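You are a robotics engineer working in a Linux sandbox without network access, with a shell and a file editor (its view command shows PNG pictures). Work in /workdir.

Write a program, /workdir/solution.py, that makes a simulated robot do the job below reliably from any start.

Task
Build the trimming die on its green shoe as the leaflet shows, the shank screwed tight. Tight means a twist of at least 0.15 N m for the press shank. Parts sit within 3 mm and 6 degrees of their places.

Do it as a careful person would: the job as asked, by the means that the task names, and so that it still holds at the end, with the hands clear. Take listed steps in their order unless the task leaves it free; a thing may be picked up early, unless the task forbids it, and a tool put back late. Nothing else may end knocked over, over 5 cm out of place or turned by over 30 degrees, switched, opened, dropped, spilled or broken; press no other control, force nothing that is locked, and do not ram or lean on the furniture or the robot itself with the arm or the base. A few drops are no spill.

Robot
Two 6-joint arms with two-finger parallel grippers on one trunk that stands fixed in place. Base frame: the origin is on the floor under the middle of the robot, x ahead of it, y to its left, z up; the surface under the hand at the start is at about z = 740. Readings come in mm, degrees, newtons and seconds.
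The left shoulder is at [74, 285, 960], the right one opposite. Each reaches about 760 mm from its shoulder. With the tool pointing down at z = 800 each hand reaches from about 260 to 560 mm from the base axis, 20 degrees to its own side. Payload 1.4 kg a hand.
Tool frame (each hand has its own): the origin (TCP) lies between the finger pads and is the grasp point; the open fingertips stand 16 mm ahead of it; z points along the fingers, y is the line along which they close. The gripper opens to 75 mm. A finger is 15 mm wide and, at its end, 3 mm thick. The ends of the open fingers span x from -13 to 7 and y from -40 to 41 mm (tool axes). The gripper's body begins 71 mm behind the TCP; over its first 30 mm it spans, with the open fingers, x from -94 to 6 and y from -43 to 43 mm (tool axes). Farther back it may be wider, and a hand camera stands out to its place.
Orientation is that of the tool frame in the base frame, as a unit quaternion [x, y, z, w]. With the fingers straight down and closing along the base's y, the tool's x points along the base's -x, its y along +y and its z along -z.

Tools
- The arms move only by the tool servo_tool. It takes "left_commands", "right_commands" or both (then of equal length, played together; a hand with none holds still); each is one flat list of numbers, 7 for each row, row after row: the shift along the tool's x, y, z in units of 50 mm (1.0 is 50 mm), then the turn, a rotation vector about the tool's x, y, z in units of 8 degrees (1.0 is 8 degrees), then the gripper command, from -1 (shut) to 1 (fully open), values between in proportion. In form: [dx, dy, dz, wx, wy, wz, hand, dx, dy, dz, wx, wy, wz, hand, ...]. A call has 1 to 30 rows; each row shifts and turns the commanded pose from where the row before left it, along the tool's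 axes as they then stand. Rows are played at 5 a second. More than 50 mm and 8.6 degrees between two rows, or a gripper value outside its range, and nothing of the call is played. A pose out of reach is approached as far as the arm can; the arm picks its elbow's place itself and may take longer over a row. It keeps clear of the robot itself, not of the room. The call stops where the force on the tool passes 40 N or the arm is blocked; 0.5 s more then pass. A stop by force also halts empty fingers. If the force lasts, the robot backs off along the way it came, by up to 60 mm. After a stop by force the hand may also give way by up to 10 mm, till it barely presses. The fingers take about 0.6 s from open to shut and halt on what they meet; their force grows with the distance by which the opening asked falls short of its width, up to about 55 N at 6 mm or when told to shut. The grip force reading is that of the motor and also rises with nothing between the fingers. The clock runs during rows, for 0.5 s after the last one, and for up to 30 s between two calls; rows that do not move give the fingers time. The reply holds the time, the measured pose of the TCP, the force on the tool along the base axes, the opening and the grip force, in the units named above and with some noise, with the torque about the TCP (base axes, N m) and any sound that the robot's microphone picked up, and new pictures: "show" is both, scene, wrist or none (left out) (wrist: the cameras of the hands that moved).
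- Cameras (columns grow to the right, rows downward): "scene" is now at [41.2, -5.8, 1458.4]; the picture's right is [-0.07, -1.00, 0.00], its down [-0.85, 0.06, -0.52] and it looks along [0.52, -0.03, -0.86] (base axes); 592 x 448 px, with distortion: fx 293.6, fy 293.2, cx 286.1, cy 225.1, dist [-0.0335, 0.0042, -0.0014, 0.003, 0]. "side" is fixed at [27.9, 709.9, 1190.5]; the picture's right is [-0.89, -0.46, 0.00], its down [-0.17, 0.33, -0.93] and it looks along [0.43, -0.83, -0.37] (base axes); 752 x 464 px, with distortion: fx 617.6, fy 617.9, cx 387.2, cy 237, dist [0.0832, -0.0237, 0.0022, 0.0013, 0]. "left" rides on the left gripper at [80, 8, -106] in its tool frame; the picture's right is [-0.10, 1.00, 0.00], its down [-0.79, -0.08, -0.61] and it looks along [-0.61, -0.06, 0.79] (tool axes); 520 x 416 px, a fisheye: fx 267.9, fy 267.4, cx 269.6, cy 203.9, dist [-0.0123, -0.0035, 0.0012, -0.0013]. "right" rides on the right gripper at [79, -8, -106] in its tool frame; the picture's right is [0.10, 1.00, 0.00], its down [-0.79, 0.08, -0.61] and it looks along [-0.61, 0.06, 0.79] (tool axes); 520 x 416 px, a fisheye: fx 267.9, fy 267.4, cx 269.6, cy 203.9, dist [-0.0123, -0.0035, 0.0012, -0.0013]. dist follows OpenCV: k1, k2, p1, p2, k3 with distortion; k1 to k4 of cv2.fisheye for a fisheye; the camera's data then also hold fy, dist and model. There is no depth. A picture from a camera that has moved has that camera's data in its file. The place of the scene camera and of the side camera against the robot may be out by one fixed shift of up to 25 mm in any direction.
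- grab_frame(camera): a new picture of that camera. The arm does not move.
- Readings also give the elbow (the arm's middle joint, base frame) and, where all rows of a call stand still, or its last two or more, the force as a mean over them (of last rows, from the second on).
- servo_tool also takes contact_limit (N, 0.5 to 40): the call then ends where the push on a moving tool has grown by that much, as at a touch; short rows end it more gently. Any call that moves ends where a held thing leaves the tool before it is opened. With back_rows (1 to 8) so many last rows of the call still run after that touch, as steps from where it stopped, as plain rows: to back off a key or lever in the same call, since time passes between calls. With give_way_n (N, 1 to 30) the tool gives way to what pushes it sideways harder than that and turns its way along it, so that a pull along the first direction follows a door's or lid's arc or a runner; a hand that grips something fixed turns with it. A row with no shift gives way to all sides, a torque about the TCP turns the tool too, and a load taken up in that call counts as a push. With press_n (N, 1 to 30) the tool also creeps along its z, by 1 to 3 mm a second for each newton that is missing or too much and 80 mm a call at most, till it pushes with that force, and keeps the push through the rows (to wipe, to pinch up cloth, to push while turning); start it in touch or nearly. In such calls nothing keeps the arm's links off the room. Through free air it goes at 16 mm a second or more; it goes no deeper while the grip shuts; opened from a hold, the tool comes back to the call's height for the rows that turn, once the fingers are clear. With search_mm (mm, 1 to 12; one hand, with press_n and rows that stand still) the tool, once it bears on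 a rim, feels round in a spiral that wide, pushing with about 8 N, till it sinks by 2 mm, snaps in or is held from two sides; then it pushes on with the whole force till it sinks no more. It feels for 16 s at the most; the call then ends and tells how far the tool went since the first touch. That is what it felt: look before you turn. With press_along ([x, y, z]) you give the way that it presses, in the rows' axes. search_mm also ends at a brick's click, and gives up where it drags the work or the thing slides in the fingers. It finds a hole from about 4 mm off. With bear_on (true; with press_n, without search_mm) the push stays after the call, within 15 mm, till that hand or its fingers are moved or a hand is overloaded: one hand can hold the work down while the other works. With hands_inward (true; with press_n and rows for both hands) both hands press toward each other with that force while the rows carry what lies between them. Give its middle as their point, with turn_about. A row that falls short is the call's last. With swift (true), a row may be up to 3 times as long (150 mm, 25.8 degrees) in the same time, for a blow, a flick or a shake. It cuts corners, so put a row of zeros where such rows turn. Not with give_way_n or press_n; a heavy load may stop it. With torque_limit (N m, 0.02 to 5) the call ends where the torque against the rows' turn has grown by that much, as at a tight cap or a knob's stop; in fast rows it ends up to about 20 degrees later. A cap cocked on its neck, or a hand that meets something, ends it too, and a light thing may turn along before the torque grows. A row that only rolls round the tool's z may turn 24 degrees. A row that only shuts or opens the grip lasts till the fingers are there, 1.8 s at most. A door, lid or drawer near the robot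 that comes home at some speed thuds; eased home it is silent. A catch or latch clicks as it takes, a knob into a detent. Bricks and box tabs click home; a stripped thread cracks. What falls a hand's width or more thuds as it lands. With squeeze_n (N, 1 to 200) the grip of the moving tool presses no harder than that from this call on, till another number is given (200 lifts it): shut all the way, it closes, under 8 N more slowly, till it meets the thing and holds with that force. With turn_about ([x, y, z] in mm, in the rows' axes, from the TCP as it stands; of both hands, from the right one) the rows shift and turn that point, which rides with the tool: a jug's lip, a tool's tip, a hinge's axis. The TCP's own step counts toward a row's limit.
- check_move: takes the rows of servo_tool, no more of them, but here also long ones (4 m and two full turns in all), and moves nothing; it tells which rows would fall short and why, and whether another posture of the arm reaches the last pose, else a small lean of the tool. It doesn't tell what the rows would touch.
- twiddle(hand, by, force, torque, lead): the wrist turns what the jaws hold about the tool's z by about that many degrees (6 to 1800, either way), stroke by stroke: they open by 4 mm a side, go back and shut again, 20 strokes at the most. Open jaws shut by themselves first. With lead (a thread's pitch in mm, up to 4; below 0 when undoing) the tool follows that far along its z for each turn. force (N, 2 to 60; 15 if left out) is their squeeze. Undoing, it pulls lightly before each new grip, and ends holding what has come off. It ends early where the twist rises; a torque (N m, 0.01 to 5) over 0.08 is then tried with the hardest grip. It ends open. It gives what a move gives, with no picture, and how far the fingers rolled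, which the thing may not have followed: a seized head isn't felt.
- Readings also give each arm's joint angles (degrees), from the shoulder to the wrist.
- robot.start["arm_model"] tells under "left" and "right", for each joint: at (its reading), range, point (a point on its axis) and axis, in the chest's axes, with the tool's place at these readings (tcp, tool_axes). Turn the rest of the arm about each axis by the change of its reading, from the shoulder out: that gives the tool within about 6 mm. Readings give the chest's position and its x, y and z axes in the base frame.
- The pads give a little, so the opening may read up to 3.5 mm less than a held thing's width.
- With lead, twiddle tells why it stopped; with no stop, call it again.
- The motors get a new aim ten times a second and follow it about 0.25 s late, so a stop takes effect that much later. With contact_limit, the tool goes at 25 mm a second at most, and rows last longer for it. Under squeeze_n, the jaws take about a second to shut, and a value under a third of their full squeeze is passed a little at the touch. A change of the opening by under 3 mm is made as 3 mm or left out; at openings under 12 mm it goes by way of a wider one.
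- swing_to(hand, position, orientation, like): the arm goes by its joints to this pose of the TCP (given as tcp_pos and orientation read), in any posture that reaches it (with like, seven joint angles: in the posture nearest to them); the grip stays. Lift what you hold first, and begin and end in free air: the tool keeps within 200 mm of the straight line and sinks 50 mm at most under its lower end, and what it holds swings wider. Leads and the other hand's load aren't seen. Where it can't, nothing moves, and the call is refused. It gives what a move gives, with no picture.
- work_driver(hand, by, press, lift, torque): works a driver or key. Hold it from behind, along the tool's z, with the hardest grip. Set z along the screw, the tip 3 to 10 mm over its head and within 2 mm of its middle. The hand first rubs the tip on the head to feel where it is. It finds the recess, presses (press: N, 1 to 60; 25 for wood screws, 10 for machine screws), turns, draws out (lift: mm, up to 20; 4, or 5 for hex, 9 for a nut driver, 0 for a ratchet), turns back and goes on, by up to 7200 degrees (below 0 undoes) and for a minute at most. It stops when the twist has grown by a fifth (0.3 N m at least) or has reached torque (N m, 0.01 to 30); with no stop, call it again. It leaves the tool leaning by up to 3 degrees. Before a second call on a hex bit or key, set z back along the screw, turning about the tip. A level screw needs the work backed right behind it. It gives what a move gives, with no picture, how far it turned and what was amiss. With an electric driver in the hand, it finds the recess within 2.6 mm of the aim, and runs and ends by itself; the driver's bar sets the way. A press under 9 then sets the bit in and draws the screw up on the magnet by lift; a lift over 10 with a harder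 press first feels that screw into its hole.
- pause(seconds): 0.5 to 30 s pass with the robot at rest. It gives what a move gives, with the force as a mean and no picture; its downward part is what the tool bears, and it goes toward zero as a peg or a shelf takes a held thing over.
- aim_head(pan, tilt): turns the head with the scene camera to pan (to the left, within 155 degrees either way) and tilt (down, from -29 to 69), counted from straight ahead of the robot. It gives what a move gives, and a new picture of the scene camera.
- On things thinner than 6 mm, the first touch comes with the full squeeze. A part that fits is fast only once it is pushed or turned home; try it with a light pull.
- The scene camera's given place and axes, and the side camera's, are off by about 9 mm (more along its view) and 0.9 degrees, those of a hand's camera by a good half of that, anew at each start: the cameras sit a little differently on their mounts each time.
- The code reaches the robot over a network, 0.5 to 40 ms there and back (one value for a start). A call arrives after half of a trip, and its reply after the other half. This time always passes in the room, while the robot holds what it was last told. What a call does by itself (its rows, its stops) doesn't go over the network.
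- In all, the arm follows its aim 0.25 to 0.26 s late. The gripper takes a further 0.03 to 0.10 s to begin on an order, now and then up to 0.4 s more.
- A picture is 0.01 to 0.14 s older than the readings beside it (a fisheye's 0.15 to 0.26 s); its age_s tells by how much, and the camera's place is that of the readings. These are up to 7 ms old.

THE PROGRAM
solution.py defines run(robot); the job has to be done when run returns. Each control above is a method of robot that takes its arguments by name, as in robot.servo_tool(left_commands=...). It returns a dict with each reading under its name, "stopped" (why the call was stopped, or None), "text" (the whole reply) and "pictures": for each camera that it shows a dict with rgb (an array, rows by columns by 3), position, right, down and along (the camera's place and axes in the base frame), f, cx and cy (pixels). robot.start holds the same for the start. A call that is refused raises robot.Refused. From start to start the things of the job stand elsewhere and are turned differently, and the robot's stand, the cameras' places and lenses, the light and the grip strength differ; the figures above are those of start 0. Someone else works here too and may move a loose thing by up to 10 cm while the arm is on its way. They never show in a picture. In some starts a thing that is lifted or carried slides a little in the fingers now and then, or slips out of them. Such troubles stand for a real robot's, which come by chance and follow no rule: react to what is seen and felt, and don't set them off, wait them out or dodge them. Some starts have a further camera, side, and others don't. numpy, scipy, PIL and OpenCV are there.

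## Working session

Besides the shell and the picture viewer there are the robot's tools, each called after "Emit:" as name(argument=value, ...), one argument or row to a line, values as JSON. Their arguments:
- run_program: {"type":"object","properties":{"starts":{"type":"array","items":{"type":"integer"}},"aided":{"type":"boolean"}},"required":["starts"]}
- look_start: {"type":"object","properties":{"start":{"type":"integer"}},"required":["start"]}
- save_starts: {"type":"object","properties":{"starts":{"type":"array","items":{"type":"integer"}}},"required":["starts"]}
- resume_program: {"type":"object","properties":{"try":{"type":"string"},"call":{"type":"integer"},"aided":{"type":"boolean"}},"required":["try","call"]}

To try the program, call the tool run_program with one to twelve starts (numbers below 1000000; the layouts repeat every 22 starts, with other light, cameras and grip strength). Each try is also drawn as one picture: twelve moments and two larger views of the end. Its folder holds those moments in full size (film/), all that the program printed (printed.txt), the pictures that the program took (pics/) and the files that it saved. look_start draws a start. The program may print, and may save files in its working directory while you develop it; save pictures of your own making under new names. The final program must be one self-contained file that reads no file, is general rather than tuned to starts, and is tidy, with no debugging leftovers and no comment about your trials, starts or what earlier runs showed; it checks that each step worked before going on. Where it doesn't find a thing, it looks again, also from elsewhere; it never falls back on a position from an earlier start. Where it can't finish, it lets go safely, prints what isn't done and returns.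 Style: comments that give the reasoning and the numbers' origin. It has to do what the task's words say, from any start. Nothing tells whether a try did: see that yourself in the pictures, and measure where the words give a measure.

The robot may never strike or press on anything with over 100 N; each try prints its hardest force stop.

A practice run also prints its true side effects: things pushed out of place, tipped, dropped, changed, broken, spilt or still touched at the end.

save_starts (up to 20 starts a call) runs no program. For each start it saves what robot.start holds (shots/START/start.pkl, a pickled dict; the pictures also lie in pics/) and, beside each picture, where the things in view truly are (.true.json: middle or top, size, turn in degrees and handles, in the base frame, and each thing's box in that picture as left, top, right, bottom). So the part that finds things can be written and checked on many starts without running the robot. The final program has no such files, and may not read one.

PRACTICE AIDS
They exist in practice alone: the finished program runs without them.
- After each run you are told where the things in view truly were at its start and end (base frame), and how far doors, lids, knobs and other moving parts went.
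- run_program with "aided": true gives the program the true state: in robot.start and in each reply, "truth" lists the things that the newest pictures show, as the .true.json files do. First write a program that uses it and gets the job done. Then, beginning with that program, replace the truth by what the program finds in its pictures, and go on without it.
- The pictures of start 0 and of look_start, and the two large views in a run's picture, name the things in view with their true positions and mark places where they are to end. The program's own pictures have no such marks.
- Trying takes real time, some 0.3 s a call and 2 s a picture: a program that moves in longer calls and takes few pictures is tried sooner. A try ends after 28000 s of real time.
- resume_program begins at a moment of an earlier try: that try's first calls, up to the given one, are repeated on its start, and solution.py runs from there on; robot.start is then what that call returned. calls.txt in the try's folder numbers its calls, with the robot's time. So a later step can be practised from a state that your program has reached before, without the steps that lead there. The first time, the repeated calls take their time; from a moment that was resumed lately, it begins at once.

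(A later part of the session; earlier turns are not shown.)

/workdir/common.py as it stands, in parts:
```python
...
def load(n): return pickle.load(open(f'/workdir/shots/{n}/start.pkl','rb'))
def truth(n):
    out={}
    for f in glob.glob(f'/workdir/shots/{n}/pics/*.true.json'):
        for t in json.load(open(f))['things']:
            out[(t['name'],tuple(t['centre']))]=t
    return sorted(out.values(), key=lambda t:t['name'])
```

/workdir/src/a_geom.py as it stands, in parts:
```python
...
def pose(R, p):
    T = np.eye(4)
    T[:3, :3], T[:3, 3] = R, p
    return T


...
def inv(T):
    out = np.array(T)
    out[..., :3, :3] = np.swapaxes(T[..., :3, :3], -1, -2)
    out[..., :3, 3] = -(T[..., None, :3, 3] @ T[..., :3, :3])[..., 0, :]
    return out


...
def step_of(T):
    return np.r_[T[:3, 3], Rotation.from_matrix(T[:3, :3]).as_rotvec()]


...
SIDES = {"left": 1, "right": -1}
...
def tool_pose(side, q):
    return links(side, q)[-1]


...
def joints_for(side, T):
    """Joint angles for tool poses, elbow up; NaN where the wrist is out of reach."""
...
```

```bash
cd /workdir; cat lib/dev.py; cat lib/vis.py; cat tmp/v1.py; cat common.py
```

```text
import sys, pickle, time
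from kin import *
np.set_printoptions(precision=2,suppress=True,linewidth=200)
class Dev:
    def __init__(s,robot):
        s.robot=robot; s.r=robot.start; s.log=[]; s.n=0
        s.cmd={h:read_pose(s.r,h) for h in SIDE}; s.grip={h:1. for h in SIDE}
    def call(s,name,**k):
        r=getattr(s.robot,name)(**k); s.n+=1
        if 'clock' in r: s.r=r
        s.log.append(dict(n=s.n,name=name,k=k,r={a:b for a,b in r.items() if a not in('truth',)},q={h:q6(s.r,h) for h in SIDE},T={h:read_pose(s.r,h) for h in SIDE},cmd=dict(s.cmd)))
        return r
    def rows(s,A,B,step=40,turn=7,g=1,n=1):
        D=inv(A)@B; w=rotvec(D[:3,:3]); n=max(n,int(np.ceil(max(np.linalg.norm(D[:3,3])/step,np.degrees(np.linalg.norm(w))/turn))))
        out=[]; P=np.eye(4)
        for i in range(1,n+1):
            Q=pose(rot(w*i/n),D[:3,3]*i/n); d=inv(P)@Q; P=Q
            out.append([*(d[:3,3]/50),*(np.degrees(rotvec(d[:3,:3]))/8),g])
        return out
    def go(s,h,T,step=40,turn=7,hold=0,n=1,frm=None,**k):
        rows=s.rows(s.cmd[h] if frm is None else frm,T,step,turn,s.grip[h],n)+[[0,0,0,0,0,0,s.grip[h]]]*hold
        s.cmd[h]=T
        for i in range(0,len(rows),30):
            r=s.call('servo_tool',**{h+'_commands':[float(x) for row in rows[i:i+30] for x in row]},**k)
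        return r
    def err(s,h):
        T=read_pose(s.r,h); C=s.cmd[h]
        return 'dp %s dr %s F %s M %s'%(T[:3,3]-C[:3,3],np.degrees(rotvec(T[:3,:3]@C[:3,:3].T)),s.r[h+'_ft_force'],s.r[h+'_torque'])
    def snap(s,c): return s.call('grab_frame',camera=c)['pictures'][c]
    def save(s): pickle.dump(s.log,open('log.pkl','wb'))
from kin import *
class Shot:
    """A picture with its lens; T is the camera's pose (x right, y down, z along)."""
    def __init__(s,pic,T=None):
        s.rgb=pic['rgb']; s.f=np.array([pic['f'],pic.get('fy',pic['f'])]); s.c=np.array([pic['cx'],pic['cy']])
        s.k=np.asarray(pic.get('dist',[0]*5),float); s.fish=pic.get('model')=='fisheye'
        R=np.c_[pic['right'],pic['down'],pic['along']]; u,_,v=np.linalg.svd(R)
        s.T0=pose(u@v,pic['position']); s.T=s.T0 if T is None else T
        s.img=s.rgb.astype(np.float32)
    def lens(s,P):
        P=np.asarray(P,float); k=s.k
        if s.fish:
            r=np.hypot(P[...,0],P[...,1])+1e-9; t=np.arctan2(r,P[...,2]); t2=np.minimum(t*t,2.5)
            return P[...,:2]*(t*(1+t2*(k[0]+t2*(k[1]+t2*(k[2]+t2*k[3]))))/r)[...,None]*s.f+s.c
        z=np.maximum(P[...,2],1e-3); x=P[...,0]/z; y=P[...,1]/z; r2=np.minimum(x*x+y*y,3); g=1+r2*(k[0]+r2*(k[1]+r2*k[4]))
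        return np.stack([x*g+2*k[2]*x*y+k[3]*(r2+2*x*x),y*g+k[2]*(r2+2*y*y)+2*k[3]*x*y],-1)*s.f+s.c
    def px(s,P,T=None):
        T=s.T if T is None else T
        return s.lens((np.asarray(P,float)-T[:3,3])@T[:3,:3])
    def ray(s,uv):
        uv=np.asarray(uv,float); m=(uv-s.c)/s.f
        if s.fish:
            d=np.linalg.norm(m,axis=-1)+1e-9; t=d.copy(); k=s.k
            for _ in range(6): t2=t*t; t=d/(1+t2*(k[0]+t2*(k[1]+t2*(k[2]+t2*k[3]))))
            v=np.concatenate([m*(np.sin(t)/d)[...,None],np.cos(t)[...,None]],-1)
        else:
            v=np.concatenate([m,np.ones_like(m[...,:1])],-1)
            for _ in range(8): v[...,:2]+=(uv-s.lens(v))/s.f
            v/=np.linalg.norm(v,axis=-1,keepdims=True)
        return v@s.T[:3,:3].T
    def on_level(s,uv,z):
        v=s.ray(uv); return s.T[:3,3]+v*((z-s.T[2,3])/v[...,2])[...,None]
    def at(s,uv,img=None):
        uv=np.asarray(uv,np.float32); img=s.img if img is None else img
        sh=uv.shape[:-1]; u=uv.reshape(-1,sh[-1] if len(sh)>1 else 1,2)
        return cv2.remap(img,u[...,0],u[...,1],cv2.INTER_LINEAR,borderMode=cv2.BORDER_REPLICATE).reshape(sh+img.shape[2:])
    def plan_view(s,T,w,h,res):
        g=np.stack(np.meshgrid(np.arange(-w/2,w/2,res),np.arange(h/2,-h/2,-res),[0.]),-1)[:,:,0]
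        uv=s.px(apply(T,g)).astype(np.float32)
        return cv2.remap(s.rgb,uv[...,0],uv[...,1],cv2.INTER_CUBIC)
    def field(s,blur):
        """Edge direction field: (cos 2a, sin 2a) times a saturating strength."""
        if not hasattr(s,'_f'): s._f={}
        if blur not in s._f:
            L=np.log(cv2.GaussianBlur(s.img,(0,0),0.8)+25)
            gx=cv2.Sobel(L,-1,1,0)/8; gy=cv2.Sobel(L,-1,0,1)/8
            xx,yy,xy=(gx*gx).sum(2),(gy*gy).sum(2),(gx*gy).sum(2)
            F=np.dstack([xx-yy,2*xy])/(xx+yy+0.03**2)[...,None]
            s._f[blur]=cv2.GaussianBlur(F,(0,0),blur) if blur else F
        return s._f[blur]
def ring(x,y,z,a,b=None,n=16):
    t=(np.arange(n)+.5)*2*np.pi/n; b=a if b is None else b
    P=np.c_[x+a*np.cos(t),y+b*np.sin(t),np.full(n,z)]; D=np.c_[-a*np.sin(t),b*np.cos(t),np.zeros(n)]
    return np.c_[P,D/np.linalg.norm(D,axis=1)[:,None]]
def line(a,b,step=8):
    a,b=np.array(a,float),np.array(b,float); n=max(2,int(np.linalg.norm(b-a)/step))
    return np.c_[a+(b-a)*((np.arange(n)+.5)/n)[:,None],np.tile(unit(b-a),(n,1))]
def normals(shot,P,D,T=None):
    u=shot.px(P,T); d=shot.px(P+D*.5,T)-u; d/=np.linalg.norm(d,axis=-1,keepdims=True)+1e-9
    return u,np.stack([d[...,1],-d[...,0]],-1)
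def find_edges(shot,u,n,reach,pol=None):
    o=np.arange(-reach-1,reach+1.01,.5); t=np.stack([-n[:,1],n[:,0]],-1)
    base=u[:,None]+n[:,None]*o[None,:,None]
    prof=sum(shot.at(base+k*t[:,None]) for k in(-1,0,1))/3
    prof/=prof.mean(1,keepdims=True)+25
    d=prof[:,2:]-prof[:,:-2]; o=o[1:-1]; g=np.linalg.norm(d,axis=-1)
    if pol is not None: g=np.where(d.sum(-1)*pol[:,None]<0,g*.1,g)
    peak=np.zeros_like(g,bool); peak[:,1:-1]=(g[:,1:-1]>=g[:,:-2])&(g[:,1:-1]>g[:,2:])
    k=np.clip((np.sqrt(g)*peak*np.exp(-.5*(o/reach/.8)**2)).argmax(1),1,len(o)-2); i=np.arange(len(u))
    a,b,c=g[i,k-1],g[i,k],g[i,k+1]
    return o[k]+.5*np.clip((a-c)/(2*(a-2*b+c)-1e-9),-1,1), b*peak[i,k]
import sys; sys.path[:0]=['/workdir','/workdir/lib']
from common import *; from vis import *
np.set_printoptions(precision=2,suppress=True,linewidth=200)
G0=np.array([38,25,76,6.3,8.3,30.5,10.8,105,55.,32])
def model(G,cam):
    a,b,c,r1,r2,ea,eb,L,W,H=G
    E=[ring(i*a,j*b,0,r1) for i in(-1,1) for j in(-1,1)]+[ring(i*c,0,0,r2) for i in(-1,1)]+[ring(0,0,0,ea,eb,24)]
    nh=sum(map(len,E)); C=[(L,-W),(L,W),(-L,W),(-L,-W)]
    for i in range(4):
        p,q=C[i],C[(i+1)%4]; E.append(line((*p,0),(*q,0),[11,10.5][i%2]*.98))
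    E=np.vstack(E); pol=np.zeros(len(E)); pol[:nh]=-1
    return E,pol
def free(s,u):
    g=s.at(u); 
    ok=(u[:,0]>3)&(u[:,0]<516)&(u[:,1]>3)&(u[:,1]<300)&(np.linalg.norm((u-s.c)/s.f,axis=1)<1.0)
    return ok&(s.at(u,s.dark)<.01)
def fit(s,S,G,verbose=False):
    if not hasattr(s,'dark'):
        I=cv2.GaussianBlur(s.img,(0,0),1.5); m=((I[...,1]<1.1*np.maximum(I[...,0],I[...,2]))&(I.sum(2)<300)).astype(np.uint8)
        m=cv2.morphologyEx(m,cv2.MORPH_OPEN,np.ones((5,5))); n,l=cv2.connectedComponents(m); m=(l==l[370,260]).astype(np.uint8); m[:150]=0
        s.dark=cv2.dilate(m,np.ones((7,7))).astype(np.float32)
    E,pol=model(G,None); P=apply(S,E[:,:3]); D=E[:,3:]@S[:3,:3].T
    best=(-1,)
    F=s.field(1.5)*(1-s.dark)[...,None]; hole=pol!=0
    for a in np.arange(-6,6.1,.6):
      for c in (-4,-2,0,2,4):
        Ts=[s.T0@pose(rx(a)@ry(b)@rz(c)) for b in np.arange(-6,6.1,.6)]
        Pc=np.array([apply(inv(T),P) for T in Ts]); Dc=np.array([D@T[:3,:3] for T in Ts])
        u,n=normals(s,Pc,Dc,np.eye(4)); f=s.at(u,F); sc=(f[...,0]*(n[...,0]**2-n[...,1]**2)+f[...,1]*2*n[...,0]*n[...,1]).mean(1)
        if sc.max()>best[0]: best=(sc.max(),Ts[sc.argmax()])
    s.T=best[1]
    for reach in (7,6,5,4,3,2,2,2):
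        u,n=normals(s,P,D); d,g=find_edges(s,u,n,reach,-pol*-1 if False else pol*PS); ok=free(s,u)&(g>.03)
        J=np.stack([((s.px(P,s.T@pose(rot(e[3:]*1e-4),e[:3]*1e-2))-u)*n).sum(1)/(1e-2 if e[:3].any() else 1e-4) for e in np.eye(6)],1)
        x=np.zeros(6)
        for it in range(5):
            r=d-J@x; w=ok/(1+(r/(.2*reach))**2)
            A=(J.T*w)@J/.5**2+np.diag([1/20**2]*3+[1/.05**2]*3); x=np.linalg.solve(A,(J.T*w)@d/.5**2)
        s.T=s.T@pose(rot(x[3:]),x[:3])
    JG=np.stack([((s.px(apply(S,model(G+e*.01,None)[0][:,:3]))-s.px(P))*n).sum(1)/.01 for e in np.eye(len(G))],1)
    return dict(J=J,JG=JG,r=r,w=w,ok=ok,u=u,A=A,sc=best[0])
PS=1
if __name__=='__main__':
  out={}
  AG=0;bG=0
  for st,S in ((7,pose(rz(-90),(480,80,784))),(13,pose(rz(-90),(480,30,784))),(4,pose(rz(-74),(427,19,784)))):
    L=pickle.load(open(f'runs/006_start{st}/log.pkl','rb')); ims=[]
    for l in L[3:]:
        for h,p in l['r']['pictures'].items():
            s=Shot(p); f=fit(s,S,G0); good=(f['ok']&(abs(f['r'])<.7)).sum()
            Dd=s.T@inv(s.T0)
            out.setdefault((st,h),[]).append(dict(T=s.T,T0=s.T0,A=f['A'],good=good,nok=f['ok'].sum(),q=l['q'][h],tool=l['T'][h],cmd=l['cmd'][h]))
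            if good>100:
                J,JG,w=f['J'],f['JG'],f['w']; K=JG-J@np.linalg.solve((J.T*w)@J,(J.T*w)@JG); AG=AG+(K.T*w)@K; bG=bG+(K.T*w)@f['r']
            im=s.plan_view(S,280,180,1.0)[:,:,::-1].copy(); cv2.rectangle(im,(35,35),(245,145),(0,0,255),1); cv2.putText(im,'%d/%d'%(good,f['ok'].sum()),(5,15),0,.5,(0,0,255)); ims.append(im)
    if st==7: ims=ims[:10]+ims[36:46]; cv2.imwrite('tmp/a.png',np.vstack([np.hstack(ims[i:i+5]) for i in range(0,20,5)]))
  pr=np.array([1e-3]*7+[1e7,1e-3,1]); print(G0+np.linalg.solve(AG+np.diag(pr),bG))
  pickle.dump(out,open('tmp/pnp.pkl','wb'))
import pickle, json, glob, numpy as np, cv2
def load(n): return pickle.load(open(f'/workdir/shots/{n}/start.pkl','rb'))
def truth(n):
    out={}
    for f in glob.glob(f'/workdir/shots/{n}/pics/*.true.json'):
        for t in json.load(open(f))['things']:
            out[(t['name'],tuple(t['centre']))]=t
    return sorted(out.values(), key=lambda t:t['name'])
```

View /workdir/start0/pics/000_scene.png

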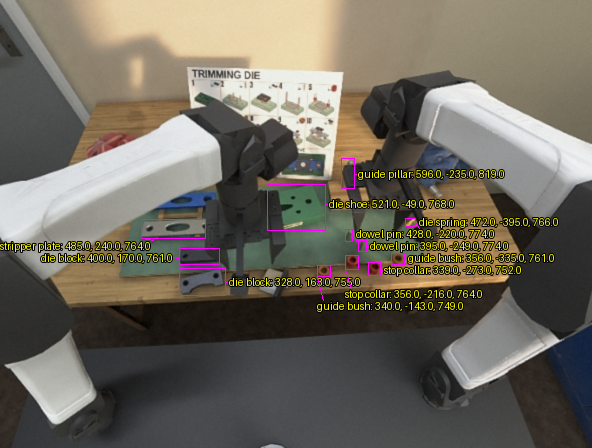

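```bash
cd /workdir; cat tmp/v2.py; ls runs; ls pics tmp; python3 -c "
from common import *
for t in truth(1): print(t)
"
```

```text
import sys; sys.path[:0]=['/workdir','/workdir/lib']
from common import *; from vis import *
from scipy.optimize import least_squares
np.set_printoptions(precision=2,suppress=True,linewidth=200)
out=pickle.load(open('tmp/pnp.pkl','rb'))
def grav(h,q):
    F=frames(h,q); s=SIDE[h]
    ax=[-s*F[0][:3,2],F[1][:3,1],F[2][:3,1],F[3][:3,1],s*F[4][:3,0],s*F[5][:3,2]]
    ms=[(1,1.3,(0,0,132)),(2,1.0,(120,0,50)),(3,.4,(0,0,-55)),(4,.35,(0,0,-20)),(5,.6,(0,0,-80))]
    return np.array([sum(np.cross((apply(F[k],c)-F[j][:3,3])/1000,(0,0,-9.81*m))@ax[j] for k,m,c in ms if k>=j) for j in range(6)])
for (st,h),L in out.items():
    L=[l for l in L]
    for i,l in enumerate(L):
        l['M']=inv(l['tool'])@l['T0']
    M=L[0]['M']; M=pose(Rot.from_matrix([l['M'][:3,:3] for l in L]).mean().as_matrix(),np.mean([l['M'][:3,3] for l in L],0))
    for i,l in enumerate(L):
        l['qq']=ik(h,l['T0']@inv(M)); l['g']=grav(h,l['qq']); l['dir']=np.sign(l['qq']-L[i-1]['qq']) if i else np.zeros(6); l['lag']=ik(h,l['cmd'])-l['qq']
    L=[l for l in L[1:] if l['good']>.7*l['nok'] and l['good']>80]
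    print('==',st,h,len(L),'raw rot err',np.degrees(np.mean([np.linalg.norm(rotvec((l['T']@inv(l['T0']))[:3,:3])) for l in L])),'tcp',np.mean([(l['T']@inv(M)-l['T0']@inv(M))[:3,3] for l in L],0))
    for mode in ('off','off+g','off+g+dir','off+g+sg','all'):
        def pred(x,l):
            q=l['qq']+x[:6]
            if 'g' in mode or mode=='all': q=q+x[12:18]*l['g']
            if 'dir' in mode or mode=='all': q=q+x[18:24]*l['dir']
            if 'sg' in mode or mode=='all': q=q+x[27:33]*np.tanh(l['g']/.03)
            return pose(rz(x[26]),(x[24],x[25],0))@fk(h,q)@M@pose(rot(np.radians(x[9:12])),x[6:9])
        def dif(x,l):
            D=inv(l['T'])@pred(x,l); return np.r_[D[:3,3],rotvec(D[:3,:3])]
        sig=np.r_[[3]*6,[5]*3,[.6]*3,[1]*6,[.5]*6,.5,.5,.3,[.5]*6]
        def res(x): return np.concatenate([np.linalg.cholesky(l['A']).T@dif(x,l)/2 for l in L]+[x/sig])
        f=least_squares(res,np.zeros(33),loss='soft_l1',x_scale=sig); x=f.x
        S=np.array([480,80,784]) if st==7 else np.array([480,30,784]) if st==13 else np.array([427,19,784])
        e=np.array([apply(pred(x,l)@inv(l['T']),S)-S for l in L]); er=np.degrees([dif(x,l)[3:] for l in L])
        print(mode,'cost %.0f'%f.cost,'shoe pt sd',e.std(0),'rot',er.std(0))
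        if mode in('off+g','all'): print('    off',x[:6],'mount',x[6:12],'g',x[12:18],'dir',x[18:24],'sg',x[27:])
003_start0
004_start0
005_start13
006_start13
006_start4
006_start7
007_start13
pics:

tmp:
a.png
b.png
g0.py
g1.py
g2.py
k0.py
k1.py
k2.py
k3.py
pnp.pkl
side0.png
side1.png
side2.png
side3.png
t.py
v0.py
v1.py
v2.py
{'name': 'die block', 'centre': [328.0, 238.0, 761.0], 'size': [104.0, 39.0, 18.0], 'yaw': 77.0, 'tilt': 0, 'foot_top_z': [752.0, 770.0], 'box': [365, 117, 442, 163]}
{'name': 'die block', 'centre': [321.0, 93.0, 761.0], 'size': [104.0, 39.0, 18.0], 'yaw': 152.0, 'tilt': 0, 'foot_top_z': [752.0, 770.0], 'box': [275, 96, 338, 177]}
{'name': 'die shoe', 'centre': [529.0, -39.0, 768.0], 'size': [210.0, 110.0, 32.0], 'yaw': 91.0, 'tilt': 0, 'foot_top_z': [752.0, 784.0], 'box': [200, 222, 295, 280]}
{'name': 'die spring', 'centre': [311.0, -74.0, 754.0], 'size': [27.0, 27.0, 28.0], 'yaw': 71.0, 'tilt': 0, 'foot_top_z': [740.0, 768.0], 'box': [171, 129, 196, 154]}
{'name': 'die spring', 'centre': [440.0, -273.0, 766.0], 'size': [27.0, 27.0, 28.0], 'yaw': 7.0, 'tilt': 0, 'foot_top_z': [752.0, 780.0], 'box': [100, 211, 118, 231]}
{'name': 'dowel pin', 'centre': [358.0, -352.0, 774.0], 'size': [12.0, 12.0, 44.0], 'yaw': 149.0, 'tilt': 0, 'foot_top_z': [752.0, 796.0], 'box': [55, 183, 71, 201]}
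{'name': 'dowel pin', 'centre': [589.0, -200.0, 774.0], 'size': [12.0, 12.0, 44.0], 'yaw': -72.0, 'tilt': 0, 'foot_top_z': [752.0, 796.0]}
{'name': 'dowel pin', 'centre': [575.0, -443.0, 774.0], 'size': [12.0, 12.0, 44.0], 'yaw': 74.0, 'tilt': 0, 'foot_top_z': [752.0, 796.0], 'box': [78, 261, 87, 275]}
{'name': 'dowel pin', 'centre': [350.0, -439.0, 774.0], 'size': [12.0, 12.0, 44.0], 'yaw': 168.0, 'tilt': 0, 'foot_top_z': [752.0, 796.0], 'box': [31, 184, 44, 200]}
{'name': 'guide bush', 'centre': [340.0, -131.0, 761.0], 'size': [29.0, 29.0, 18.0], 'yaw': 88.0, 'tilt': 0, 'foot_top_z': [752.0, 770.0], 'box': [143, 156, 163, 176]}
{'name': 'guide bush', 'centre': [322.0, -478.0, 749.0], 'size': [29.0, 29.0, 18.0], 'yaw': -11.0, 'tilt': 0, 'foot_top_z': [740.0, 758.0], 'box': [24, 170, 36, 185]}
{'name': 'guide pillar', 'centre': [576.0, -288.0, 819.0], 'size': [16.0, 16.0, 122.0], 'yaw': -88.0, 'tilt': 0, 'foot_top_z': [758.0, 880.0]}
{'name': 'guide pillar', 'centre': [580.0, -388.0, 819.0], 'size': [16.0, 16.0, 122.0], 'yaw': -88.0, 'tilt': 0, 'foot_top_z': [758.0, 880.0], 'box': [74, 263, 108, 311]}
{'name': 'stop collar', 'centre': [344.0, -396.0, 764.0], 'size': [26.0, 26.0, 24.0], 'yaw': 174.0, 'tilt': 0, 'foot_top_z': [752.0, 776.0], 'box': [42, 176, 58, 194]}
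{'name': 'stop collar', 'centre': [408.0, -227.0, 764.0], 'size': [26.0, 26.0, 24.0], 'yaw': -58.0, 'tilt': 0, 'foot_top_z': [752.0, 776.0], 'box': [112, 196, 130, 216]}
{'name': 'stripper plate', 'centre': [448.0, 183.0, 764.0], 'size': [192.0, 46.0, 8.0], 'yaw': -88.0, 'tilt': 0, 'foot_top_z': [760.0, 768.0], 'box': [301, 192, 418, 229]}
```

```bash
cd /workdir; cat tmp/g2.py | head -40; python3 -c "
import pickle,cv2,numpy as np
L=pickle.load(open('runs/007_start13/log.pkl','rb'))
for l in L: print(l['n'],l['name'],list(l['r'].get('pictures',{})),l['r'].get('left_finger_gap'),l['r'].get('right_finger_gap'))
r=L[2]['r']; print({k:v for k,v in r.items() if k.startswith('left')}); 
P=[l['r']['pictures']['left'] for l in L if 'left' in l['r'].get('pictures',{})]
print({k:v for k,v in P[0].items() if k!='rgb'})
g=lambda im:(255*(im/255.)**.6).astype(np.uint8)
cv2.imwrite('tmp/a.png',np.vstack([cv2.resize(g(p['rgb'][140:330,130:400,::-1]),None,fx=3.5,fy=3.5,interpolation=cv2.INTER_CUBIC) for p in (P[-5],P[-2])]))
"
```

```text
import sys; sys.path[:0]=['/workdir','/workdir/lib']
from common import *; from vis import *
np.set_printoptions(precision=2,suppress=True,linewidth=200)
L=pickle.load(open('runs/007_start13/log.pkl','rb'))
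P=[l for l in L if 'left' in l['r']['pictures']]
X={'left':np.array([-3.46,0.27,6.34,0.25,0.08,0.1]),'right':np.array([0.48,1.72,4.21,-0.28,0.4,0.3])}
out=pickle.load(open('tmp/pnp.pkl','rb'))
rows=[]
for h in SIDE:
    Ls=sum([v for k,v in out.items() if k[1]==h],[])
    M=pose(Rot.from_matrix([(inv(l['tool'])@l['T0'])[:3,:3] for l in Ls]).mean().as_matrix(),np.mean([(inv(l['tool'])@l['T0'])[:3,3] for l in Ls],0))
    print(h,M[:3,3],np.round(M[:3,:3].T,4).tolist(), Rot.from_matrix(M[:3,:3]).as_euler('zyx',degrees=True), Rot.from_matrix(M[:3,:3]).as_euler('ZYZ',degrees=True),np.degrees(rotvec(M[:3,:3])))
    x=X[h]; M=M@pose(rot(np.radians(x[3:])),x[:3]); ims=[]
    for l in (P[0],P[2],P[4]):
        s=Shot(l['r']['pictures'][h],M); gap=l['r'][h+'_finger_gap']
        Pl=pose(np.array([[0,0,1],[1,0,0],[0,1,0.]]),(7,0,-30))
        im=s.plan_view(Pl,140,110,.25); im=(255*(im[:,:,::-1]/255.)**.6).astype(np.uint8)
        for v in range(-60,61,10):
            c=int((70+v)/.25); cv2.line(im,(c,0),(c,749),(0,0,255) if v==0 else (255,128,0),1); cv2.putText(im,str(v),(c,10),0,.35,(0,0,255))
        for v in list(range(-80,20,10))+[16]:
            c=int((25-v)/.25); cv2.line(im,(0,c),(749,c),(0,0,255) if v in(0,16) else (255,128,0),1); cv2.putText(im,str(v),(0,c),0,.35,(0,0,255))
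        ims.append(im)
    rows.append(np.hstack(ims))
cv2.imwrite('tmp/a.png',np.vstack(rows))
1 servo_tool [] 75.0 75.0
2 servo_tool [] 75.0 75.0
3 servo_tool ['right', 'left'] 75.0 75.0
4 servo_tool ['right', 'left'] 56.1 56.1
5 servo_tool ['right', 'left'] 38.1 38.1
6 servo_tool ['right', 'left'] 18.9 18.9
7 servo_tool ['right', 'left'] 0.0 0.0
8 servo_tool [] 75.0 0.0
9 servo_tool [] 75.0 0.0
10 servo_tool ['right'] 75.0 0.0
11 servo_tool ['right'] 75.0 0.0
12 servo_tool [] 75.0 0.0
13 servo_tool ['right'] 75.0 0.0
14 servo_tool ['right'] 75.0 0.0
15 servo_tool [] 75.0 0.0
16 servo_tool ['right'] 75.0 0.0
17 servo_tool ['right'] 75.0 0.0
18 servo_tool [] 75.0 0.0
19 servo_tool ['right'] 75.0 0.0
20 servo_tool ['right'] 75.0 0.0
21 grab_frame ['side'] None None
22 grab_frame ['scene'] None None
{'left_tcp_pos': [331.7, 328.3, 979.4], 'left_orientation': [-0.001, 1.0, -0.001, -0.004], 'left_ft_force': [3.1, -0.8, 0.6], 'left_mean force': [3.04, -0.18, 1.0], 'left_torque': [0.02, 0.02, 0.02], 'left_finger_gap': 75.0, 'left_finger_force': 0.0, 'left_joint angles': [-5.2, 10.1, 0.0, 93.9, 76.4, 89.9, -5.1], 'left_elbow': [126.0, 306.1, 1219.8], "left joints allow a turn about the tool's z of": [120.0, -130.0]}
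{'position': array([ 253.2,  335.9, 1085.4]), 'right': array([ 0.0954,  0.9954, -0.0031]), 'down': array([ 0.7908, -0.0739,  0.6075]), 'along': array([ 0.6045, -0.0603, -0.7943]), 'f': 267.9, 'cx': 269.6, 'cy': 203.9, 'fy': 267.4, 'dist': array([-0.0123, -0.0035,  0.0012, -0.0013]), 'model': 'fisheye', 'age_s': 0.233}
```

View /workdir/tmp/a.png

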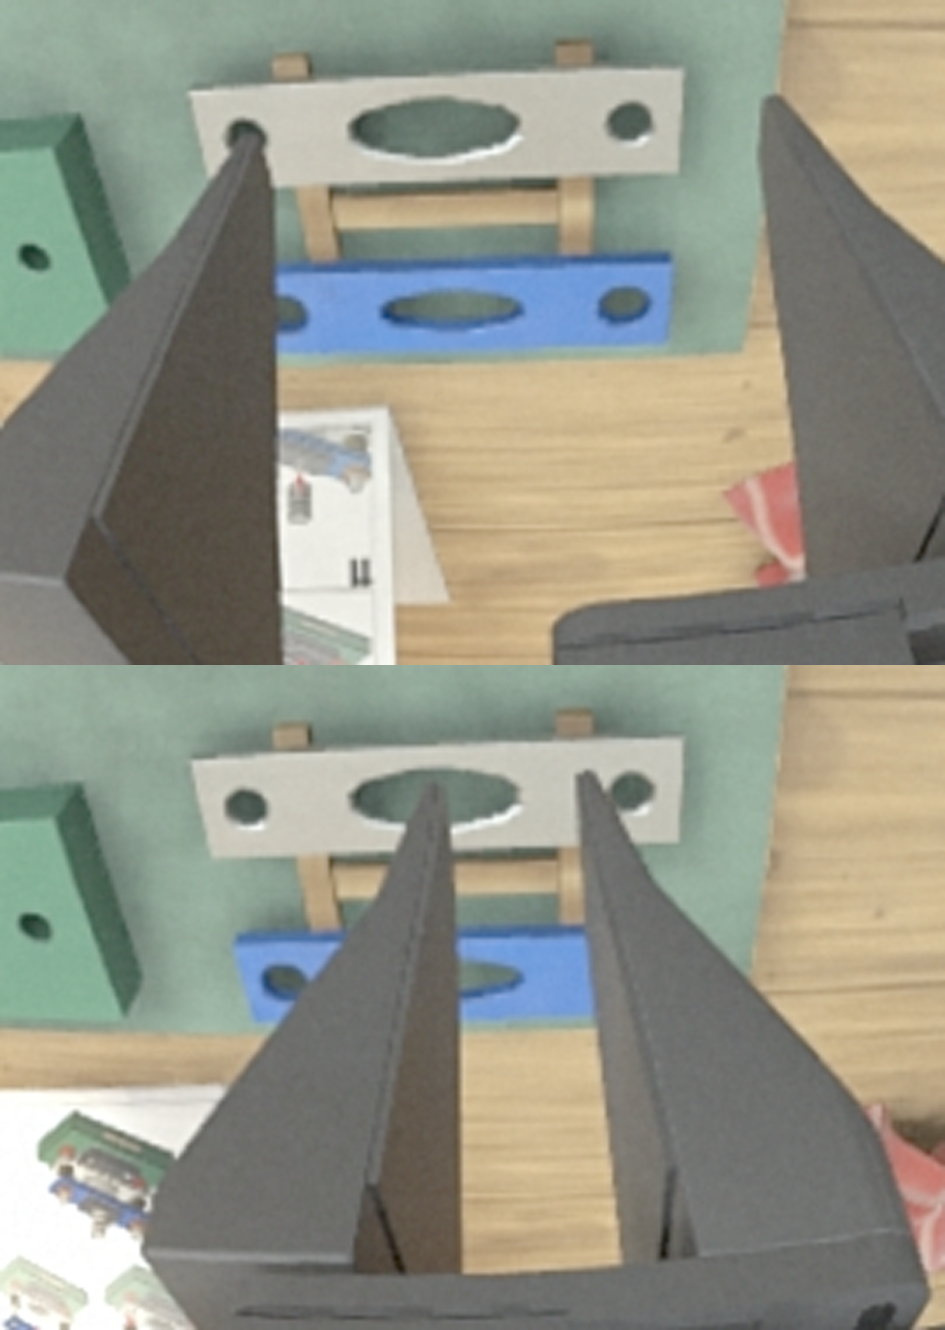

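```bash
cd /workdir; cat > tmp/t.py <<'E'
import pickle,sys
exec(open('/workdir/src/a_geom.py').read())
np.set_printoptions(precision=3,suppress=True,linewidth=200)
L=pickle.load(open('runs/006_start13/log.pkl','rb'))
for h,s in SIDES.items():
    E=[];M=[]
    for l in L:
        r=l['r']; q=np.delete(r[h+'_joint angles'],2); T=pose(Rotation.from_quat(r[h+'_orientation']).as_matrix(),r[h+'_tcp_pos'])
        E.append(np.r_[step_of(inv(tool_pose(s,q))@T)[:3],joints_for(s,T)-q])
        if h in r['pictures']:
            p=r['pictures'][h]; C=pose(np.c_[p['right'],p['down'],p['along']],p['position']); M.append(np.r_[(inv(T)@C)[:3,3],(inv(tool_pose(s,q))@C)[:3,3],np.degrees(step_of(inv(T)@C)[3:]),np.degrees(step_of(inv(tool_pose(s,q))@C)[3:])])
    print(np.mean(E,0),np.std(E,0)); print(np.mean(M,0),np.std(M,0))
L=pickle.load(open('runs/005_start13/log.pkl','rb'))
print(L[5]['r']['text'])
h='left'
for l in L[:60]:
    print(l['n'],len(l['k'].get('left_commands',[]))//7,joints_for(1,l['cmd'][h]).round(2),(joints_for(1,l['cmd'][h])-joints_for(1,l['T'][h])).round(2))
E
python3 tmp/t.py
```

```text
Traceback (most recent call last):
  File "/workdir/tmp/t.py", line 8, in <module>
    r=l['r']; q=np.delete(r[h+'_joint angles'],2); T=pose(Rotation.from_quat(r[h+'_orientation']).as_matrix(),r[h+'_tcp_pos'])
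                          ~^^^^^^^^^^^^^^^^^^^
KeyError: 'left_joint angles'
```

```bash
cd /workdir; sed -i "s/    for l in L:/    for l in [l for l in L if 'clock' in l['r']]:/; s/for l in L\[:60\]/for l in L[:45]/" tmp/t.py; python3 tmp/t.py
```

```text
[ 0.133 -0.302  0.112  0.037 -0.013  0.049 -0.022 -0.025  0.049] [0.235 0.31  0.213 0.049 0.042 0.071 0.068 0.053 0.074]
[  79.122    7.416 -106.014   79.169    7.381 -106.005  -28.442  -31.333   91.764  -28.43   -31.354   91.768] [0.155 0.218 0.165 0.18  0.167 0.213 0.057 0.056 0.043 0.045 0.048 0.043]
[-0.081  0.03   0.021  0.012  0.011 -0.013 -0.009  0.006 -0.007] [0.204 0.219 0.13  0.035 0.047 0.069 0.058 0.049 0.037]
[  79.781   -7.383 -106.258   79.819   -7.411 -106.199  -30.573  -27.709   81.115  -30.567  -27.716   81.111] [0.176 0.198 0.14  0.173 0.202 0.191 0.046 0.056 0.043 0.042 0.049 0.036]
clock: 6.5
left_tcp_pos: [297.5, 439.4, 960.8]
left_orientation: [-0.261, 0.965, 0.002, 0.0]
left_ft_force: [-2.9, -2.4, -0.6]
left_mean force: [-2.14, -1.59, -1.11]
left_torque: [0.02, 0.04, 0.03]
left_finger_gap: 75.0
left_finger_force: 0.0
left_joint angles: [-30.3, 10.3, 0.0, 97.7, 71.9, 90.2, -0.1]
left_elbow: [118.0, 334.3, 1220.1]
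right_tcp_pos: [428.4, -62.2, 903.7]
right_orientation: [-0.001, 1.0, 0.004, -0.002]
right_ft_force: [-4.7, -2.8, -1.7]
right_mean force: [-5.8, -3.58, -1.25]
right_torque: [0.01, 0.03, 0.0]
right_finger_gap: 75.0
right_finger_force: 0.1
right_joint angles: [29.8, 50.6, 0.0, 49.5, 79.8, 89.5, 29.7]
right_elbow: [254.1, -188.9, 1127.0]
right joints allow a turn about the tool's z of: [90.0, -150.0]
chest position: [-0.2, -0.1, 960.1]
chest axes: [[1.0, 0.0, 0.0], [0.0, 1.0, 0.0], [0.0, 0.0, 1.0]]
head pan, tilt: [3.4, 62.0]
1 8 [-30.22  10.99  97.06  71.95  90.    -0.22] [-0.05  0.9  -0.81 -0.03 -0.22 -0.18]
2 0 [-30.22  10.99  97.06  71.95  90.    -0.22] [ 0.05  0.6  -0.53 -0.01 -0.22 -0.21]
3 0 [-30.22  10.99  97.06  71.95  90.    -0.22] [ 0.05  0.6  -0.53 -0.01 -0.22 -0.21]
4 0 [-30.22  10.99  97.06  71.95  90.    -0.22] [ 0.05  0.6  -0.53 -0.01 -0.22 -0.21]
5 0 [-30.22  10.99  97.06  71.95  90.    -0.22] [ 0.05  0.6  -0.53 -0.01 -0.22 -0.21]
6 0 [-30.22  10.99  97.06  71.95  90.    -0.22] [ 0.05  0.6  -0.53 -0.01 -0.22 -0.21]
7 0 [-30.22  10.99  97.06  71.95  90.    -0.22] [ 0.05  0.6  -0.53 -0.01 -0.22 -0.21]
8 0 [-30.22  10.99  97.06  71.95  90.    -0.22] [ 0.05  0.6  -0.53 -0.01 -0.22 -0.21]
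9 0 [-30.22  10.99  97.06  71.95  90.    -0.22] [ 0.05  0.6  -0.53 -0.01 -0.22 -0.21]
10 0 [-30.22  10.99  97.06  71.95  90.    -0.22] [ 0.05  0.6  -0.53 -0.01 -0.22 -0.21]
11 0 [-30.22  10.99  97.06  71.95  90.    -0.22] [ 0.05  0.6  -0.53 -0.01 -0.22 -0.21]
12 0 [-30.22  10.99  97.06  71.95  90.    -0.22] [ 0.05  0.6  -0.53 -0.01 -0.22 -0.21]
13 0 [-30.22  10.99  97.06  71.95  90.    -0.22] [ 0.05  0.6  -0.53 -0.01 -0.22 -0.21]
14 0 [-30.22  10.99  97.06  71.95  90.    -0.22] [ 0.05  0.6  -0.53 -0.01 -0.22 -0.21]
15 0 [-30.22  10.99  97.06  71.95  90.    -0.22] [ 0.05  0.6  -0.53 -0.01 -0.22 -0.21]
16 0 [-30.22  10.99  97.06  71.95  90.    -0.22] [ 0.05  0.6  -0.53 -0.01 -0.22 -0.21]
17 0 [-30.22  10.99  97.06  71.95  90.    -0.22] [ 0.05  0.6  -0.53 -0.01 -0.22 -0.21]
18 0 [-30.22  10.99  97.06  71.95  90.    -0.22] [ 0.05  0.6  -0.53 -0.01 -0.22 -0.21]
19 0 [-30.22  10.99  97.06  71.95  90.    -0.22] [ 0.05  0.6  -0.53 -0.01 -0.22 -0.21]
20 0 [-30.22  10.99  97.06  71.95  90.    -0.22] [ 0.05  0.6  -0.53 -0.01 -0.22 -0.21]
21 0 [-30.22  10.99  97.06  71.95  90.    -0.22] [ 0.05  0.6  -0.53 -0.01 -0.22 -0.21]
22 0 [-30.22  10.99  97.06  71.95  90.    -0.22] [ 0.05  0.6  -0.53 -0.01 -0.22 -0.21]
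23 0 [-30.22  10.99  97.06  71.95  90.    -0.22] [ 0.05  0.6  -0.53 -0.01 -0.22 -0.21]
24 0 [-30.22  10.99  97.06  71.95  90.    -0.22] [ 0.05  0.6  -0.53 -0.01 -0.22 -0.21]
25 0 [-30.22  10.99  97.06  71.95  90.    -0.22] [ 0.05  0.6  -0.53 -0.01 -0.22 -0.21]
26 0 [-30.22  10.99  97.06  71.95  90.    -0.22] [ 0.05  0.6  -0.53 -0.01 -0.22 -0.21]
27 0 [-30.22  10.99  97.06  71.95  90.    -0.22] [ 0.05  0.6  -0.53 -0.01 -0.22 -0.21]
28 0 [-30.22  10.99  97.06  71.95  90.    -0.22] [ 0.05  0.6  -0.53 -0.01 -0.22 -0.21]
29 0 [-30.22  10.99  97.06  71.95  90.    -0.22] [ 0.05  0.6  -0.53 -0.01 -0.22 -0.21]
30 0 [-30.22  10.99  97.06  71.95  90.    -0.22] [ 0.05  0.6  -0.53 -0.01 -0.22 -0.21]
31 0 [-30.22  10.99  97.06  71.95  90.    -0.22] [ 0.04  0.62 -0.54 -0.01 -0.22 -0.23]
32 0 [-30.22  10.99  97.06  71.95  90.    -0.22] [ 0.05  0.6  -0.53 -0.01 -0.22 -0.21]
33 0 [-30.22  10.99  97.06  71.95  90.    -0.22] [ 0.05  0.6  -0.53 -0.01 -0.22 -0.21]
34 0 [-30.22  10.99  97.06  71.95  90.    -0.22] [ 0.05  0.6  -0.53 -0.01 -0.22 -0.21]
35 0 [-30.22  10.99  97.06  71.95  90.    -0.22] [ 0.05  0.6  -0.53 -0.01 -0.22 -0.21]
36 0 [-30.22  10.99  97.06  71.95  90.    -0.22] [ 0.05  0.6  -0.53 -0.01 -0.22 -0.21]
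37 0 [-30.22  10.99  97.06  71.95  90.    -0.22] [ 0.05  0.6  -0.53 -0.01 -0.22 -0.21]
38 0 [-30.22  10.99  97.06  71.95  90.    -0.22] [ 0.05  0.6  -0.53 -0.01 -0.22 -0.21]
39 0 [-30.22  10.99  97.06  71.95  90.    -0.22] [ 0.05  0.6  -0.53 -0.01 -0.22 -0.21]
40 0 [-30.22  10.99  97.06  71.95  90.    -0.22] [ 0.05  0.6  -0.53 -0.01 -0.22 -0.21]
41 0 [-30.22  10.99  97.06  71.95  90.    -0.22] [ 0.05  0.6  -0.53 -0.01 -0.22 -0.21]
42 0 [-30.22  10.99  97.06  71.95  90.    -0.22] [ 0.05  0.6  -0.53 -0.01 -0.22 -0.21]
43 0 [-30.22  10.99  97.06  71.95  90.    -0.22] [ 0.05  0.6  -0.53 -0.01 -0.22 -0.21]
44 0 [-30.22  10.99  97.06  71.95  90.    -0.22] [ 0.05  0.6  -0.53 -0.01 -0.22 -0.21]
45 0 [-30.22  10.99  97.06  71.95  90.    -0.22] [ 0.05  0.6  -0.53 -0.01 -0.22 -0.21]
```

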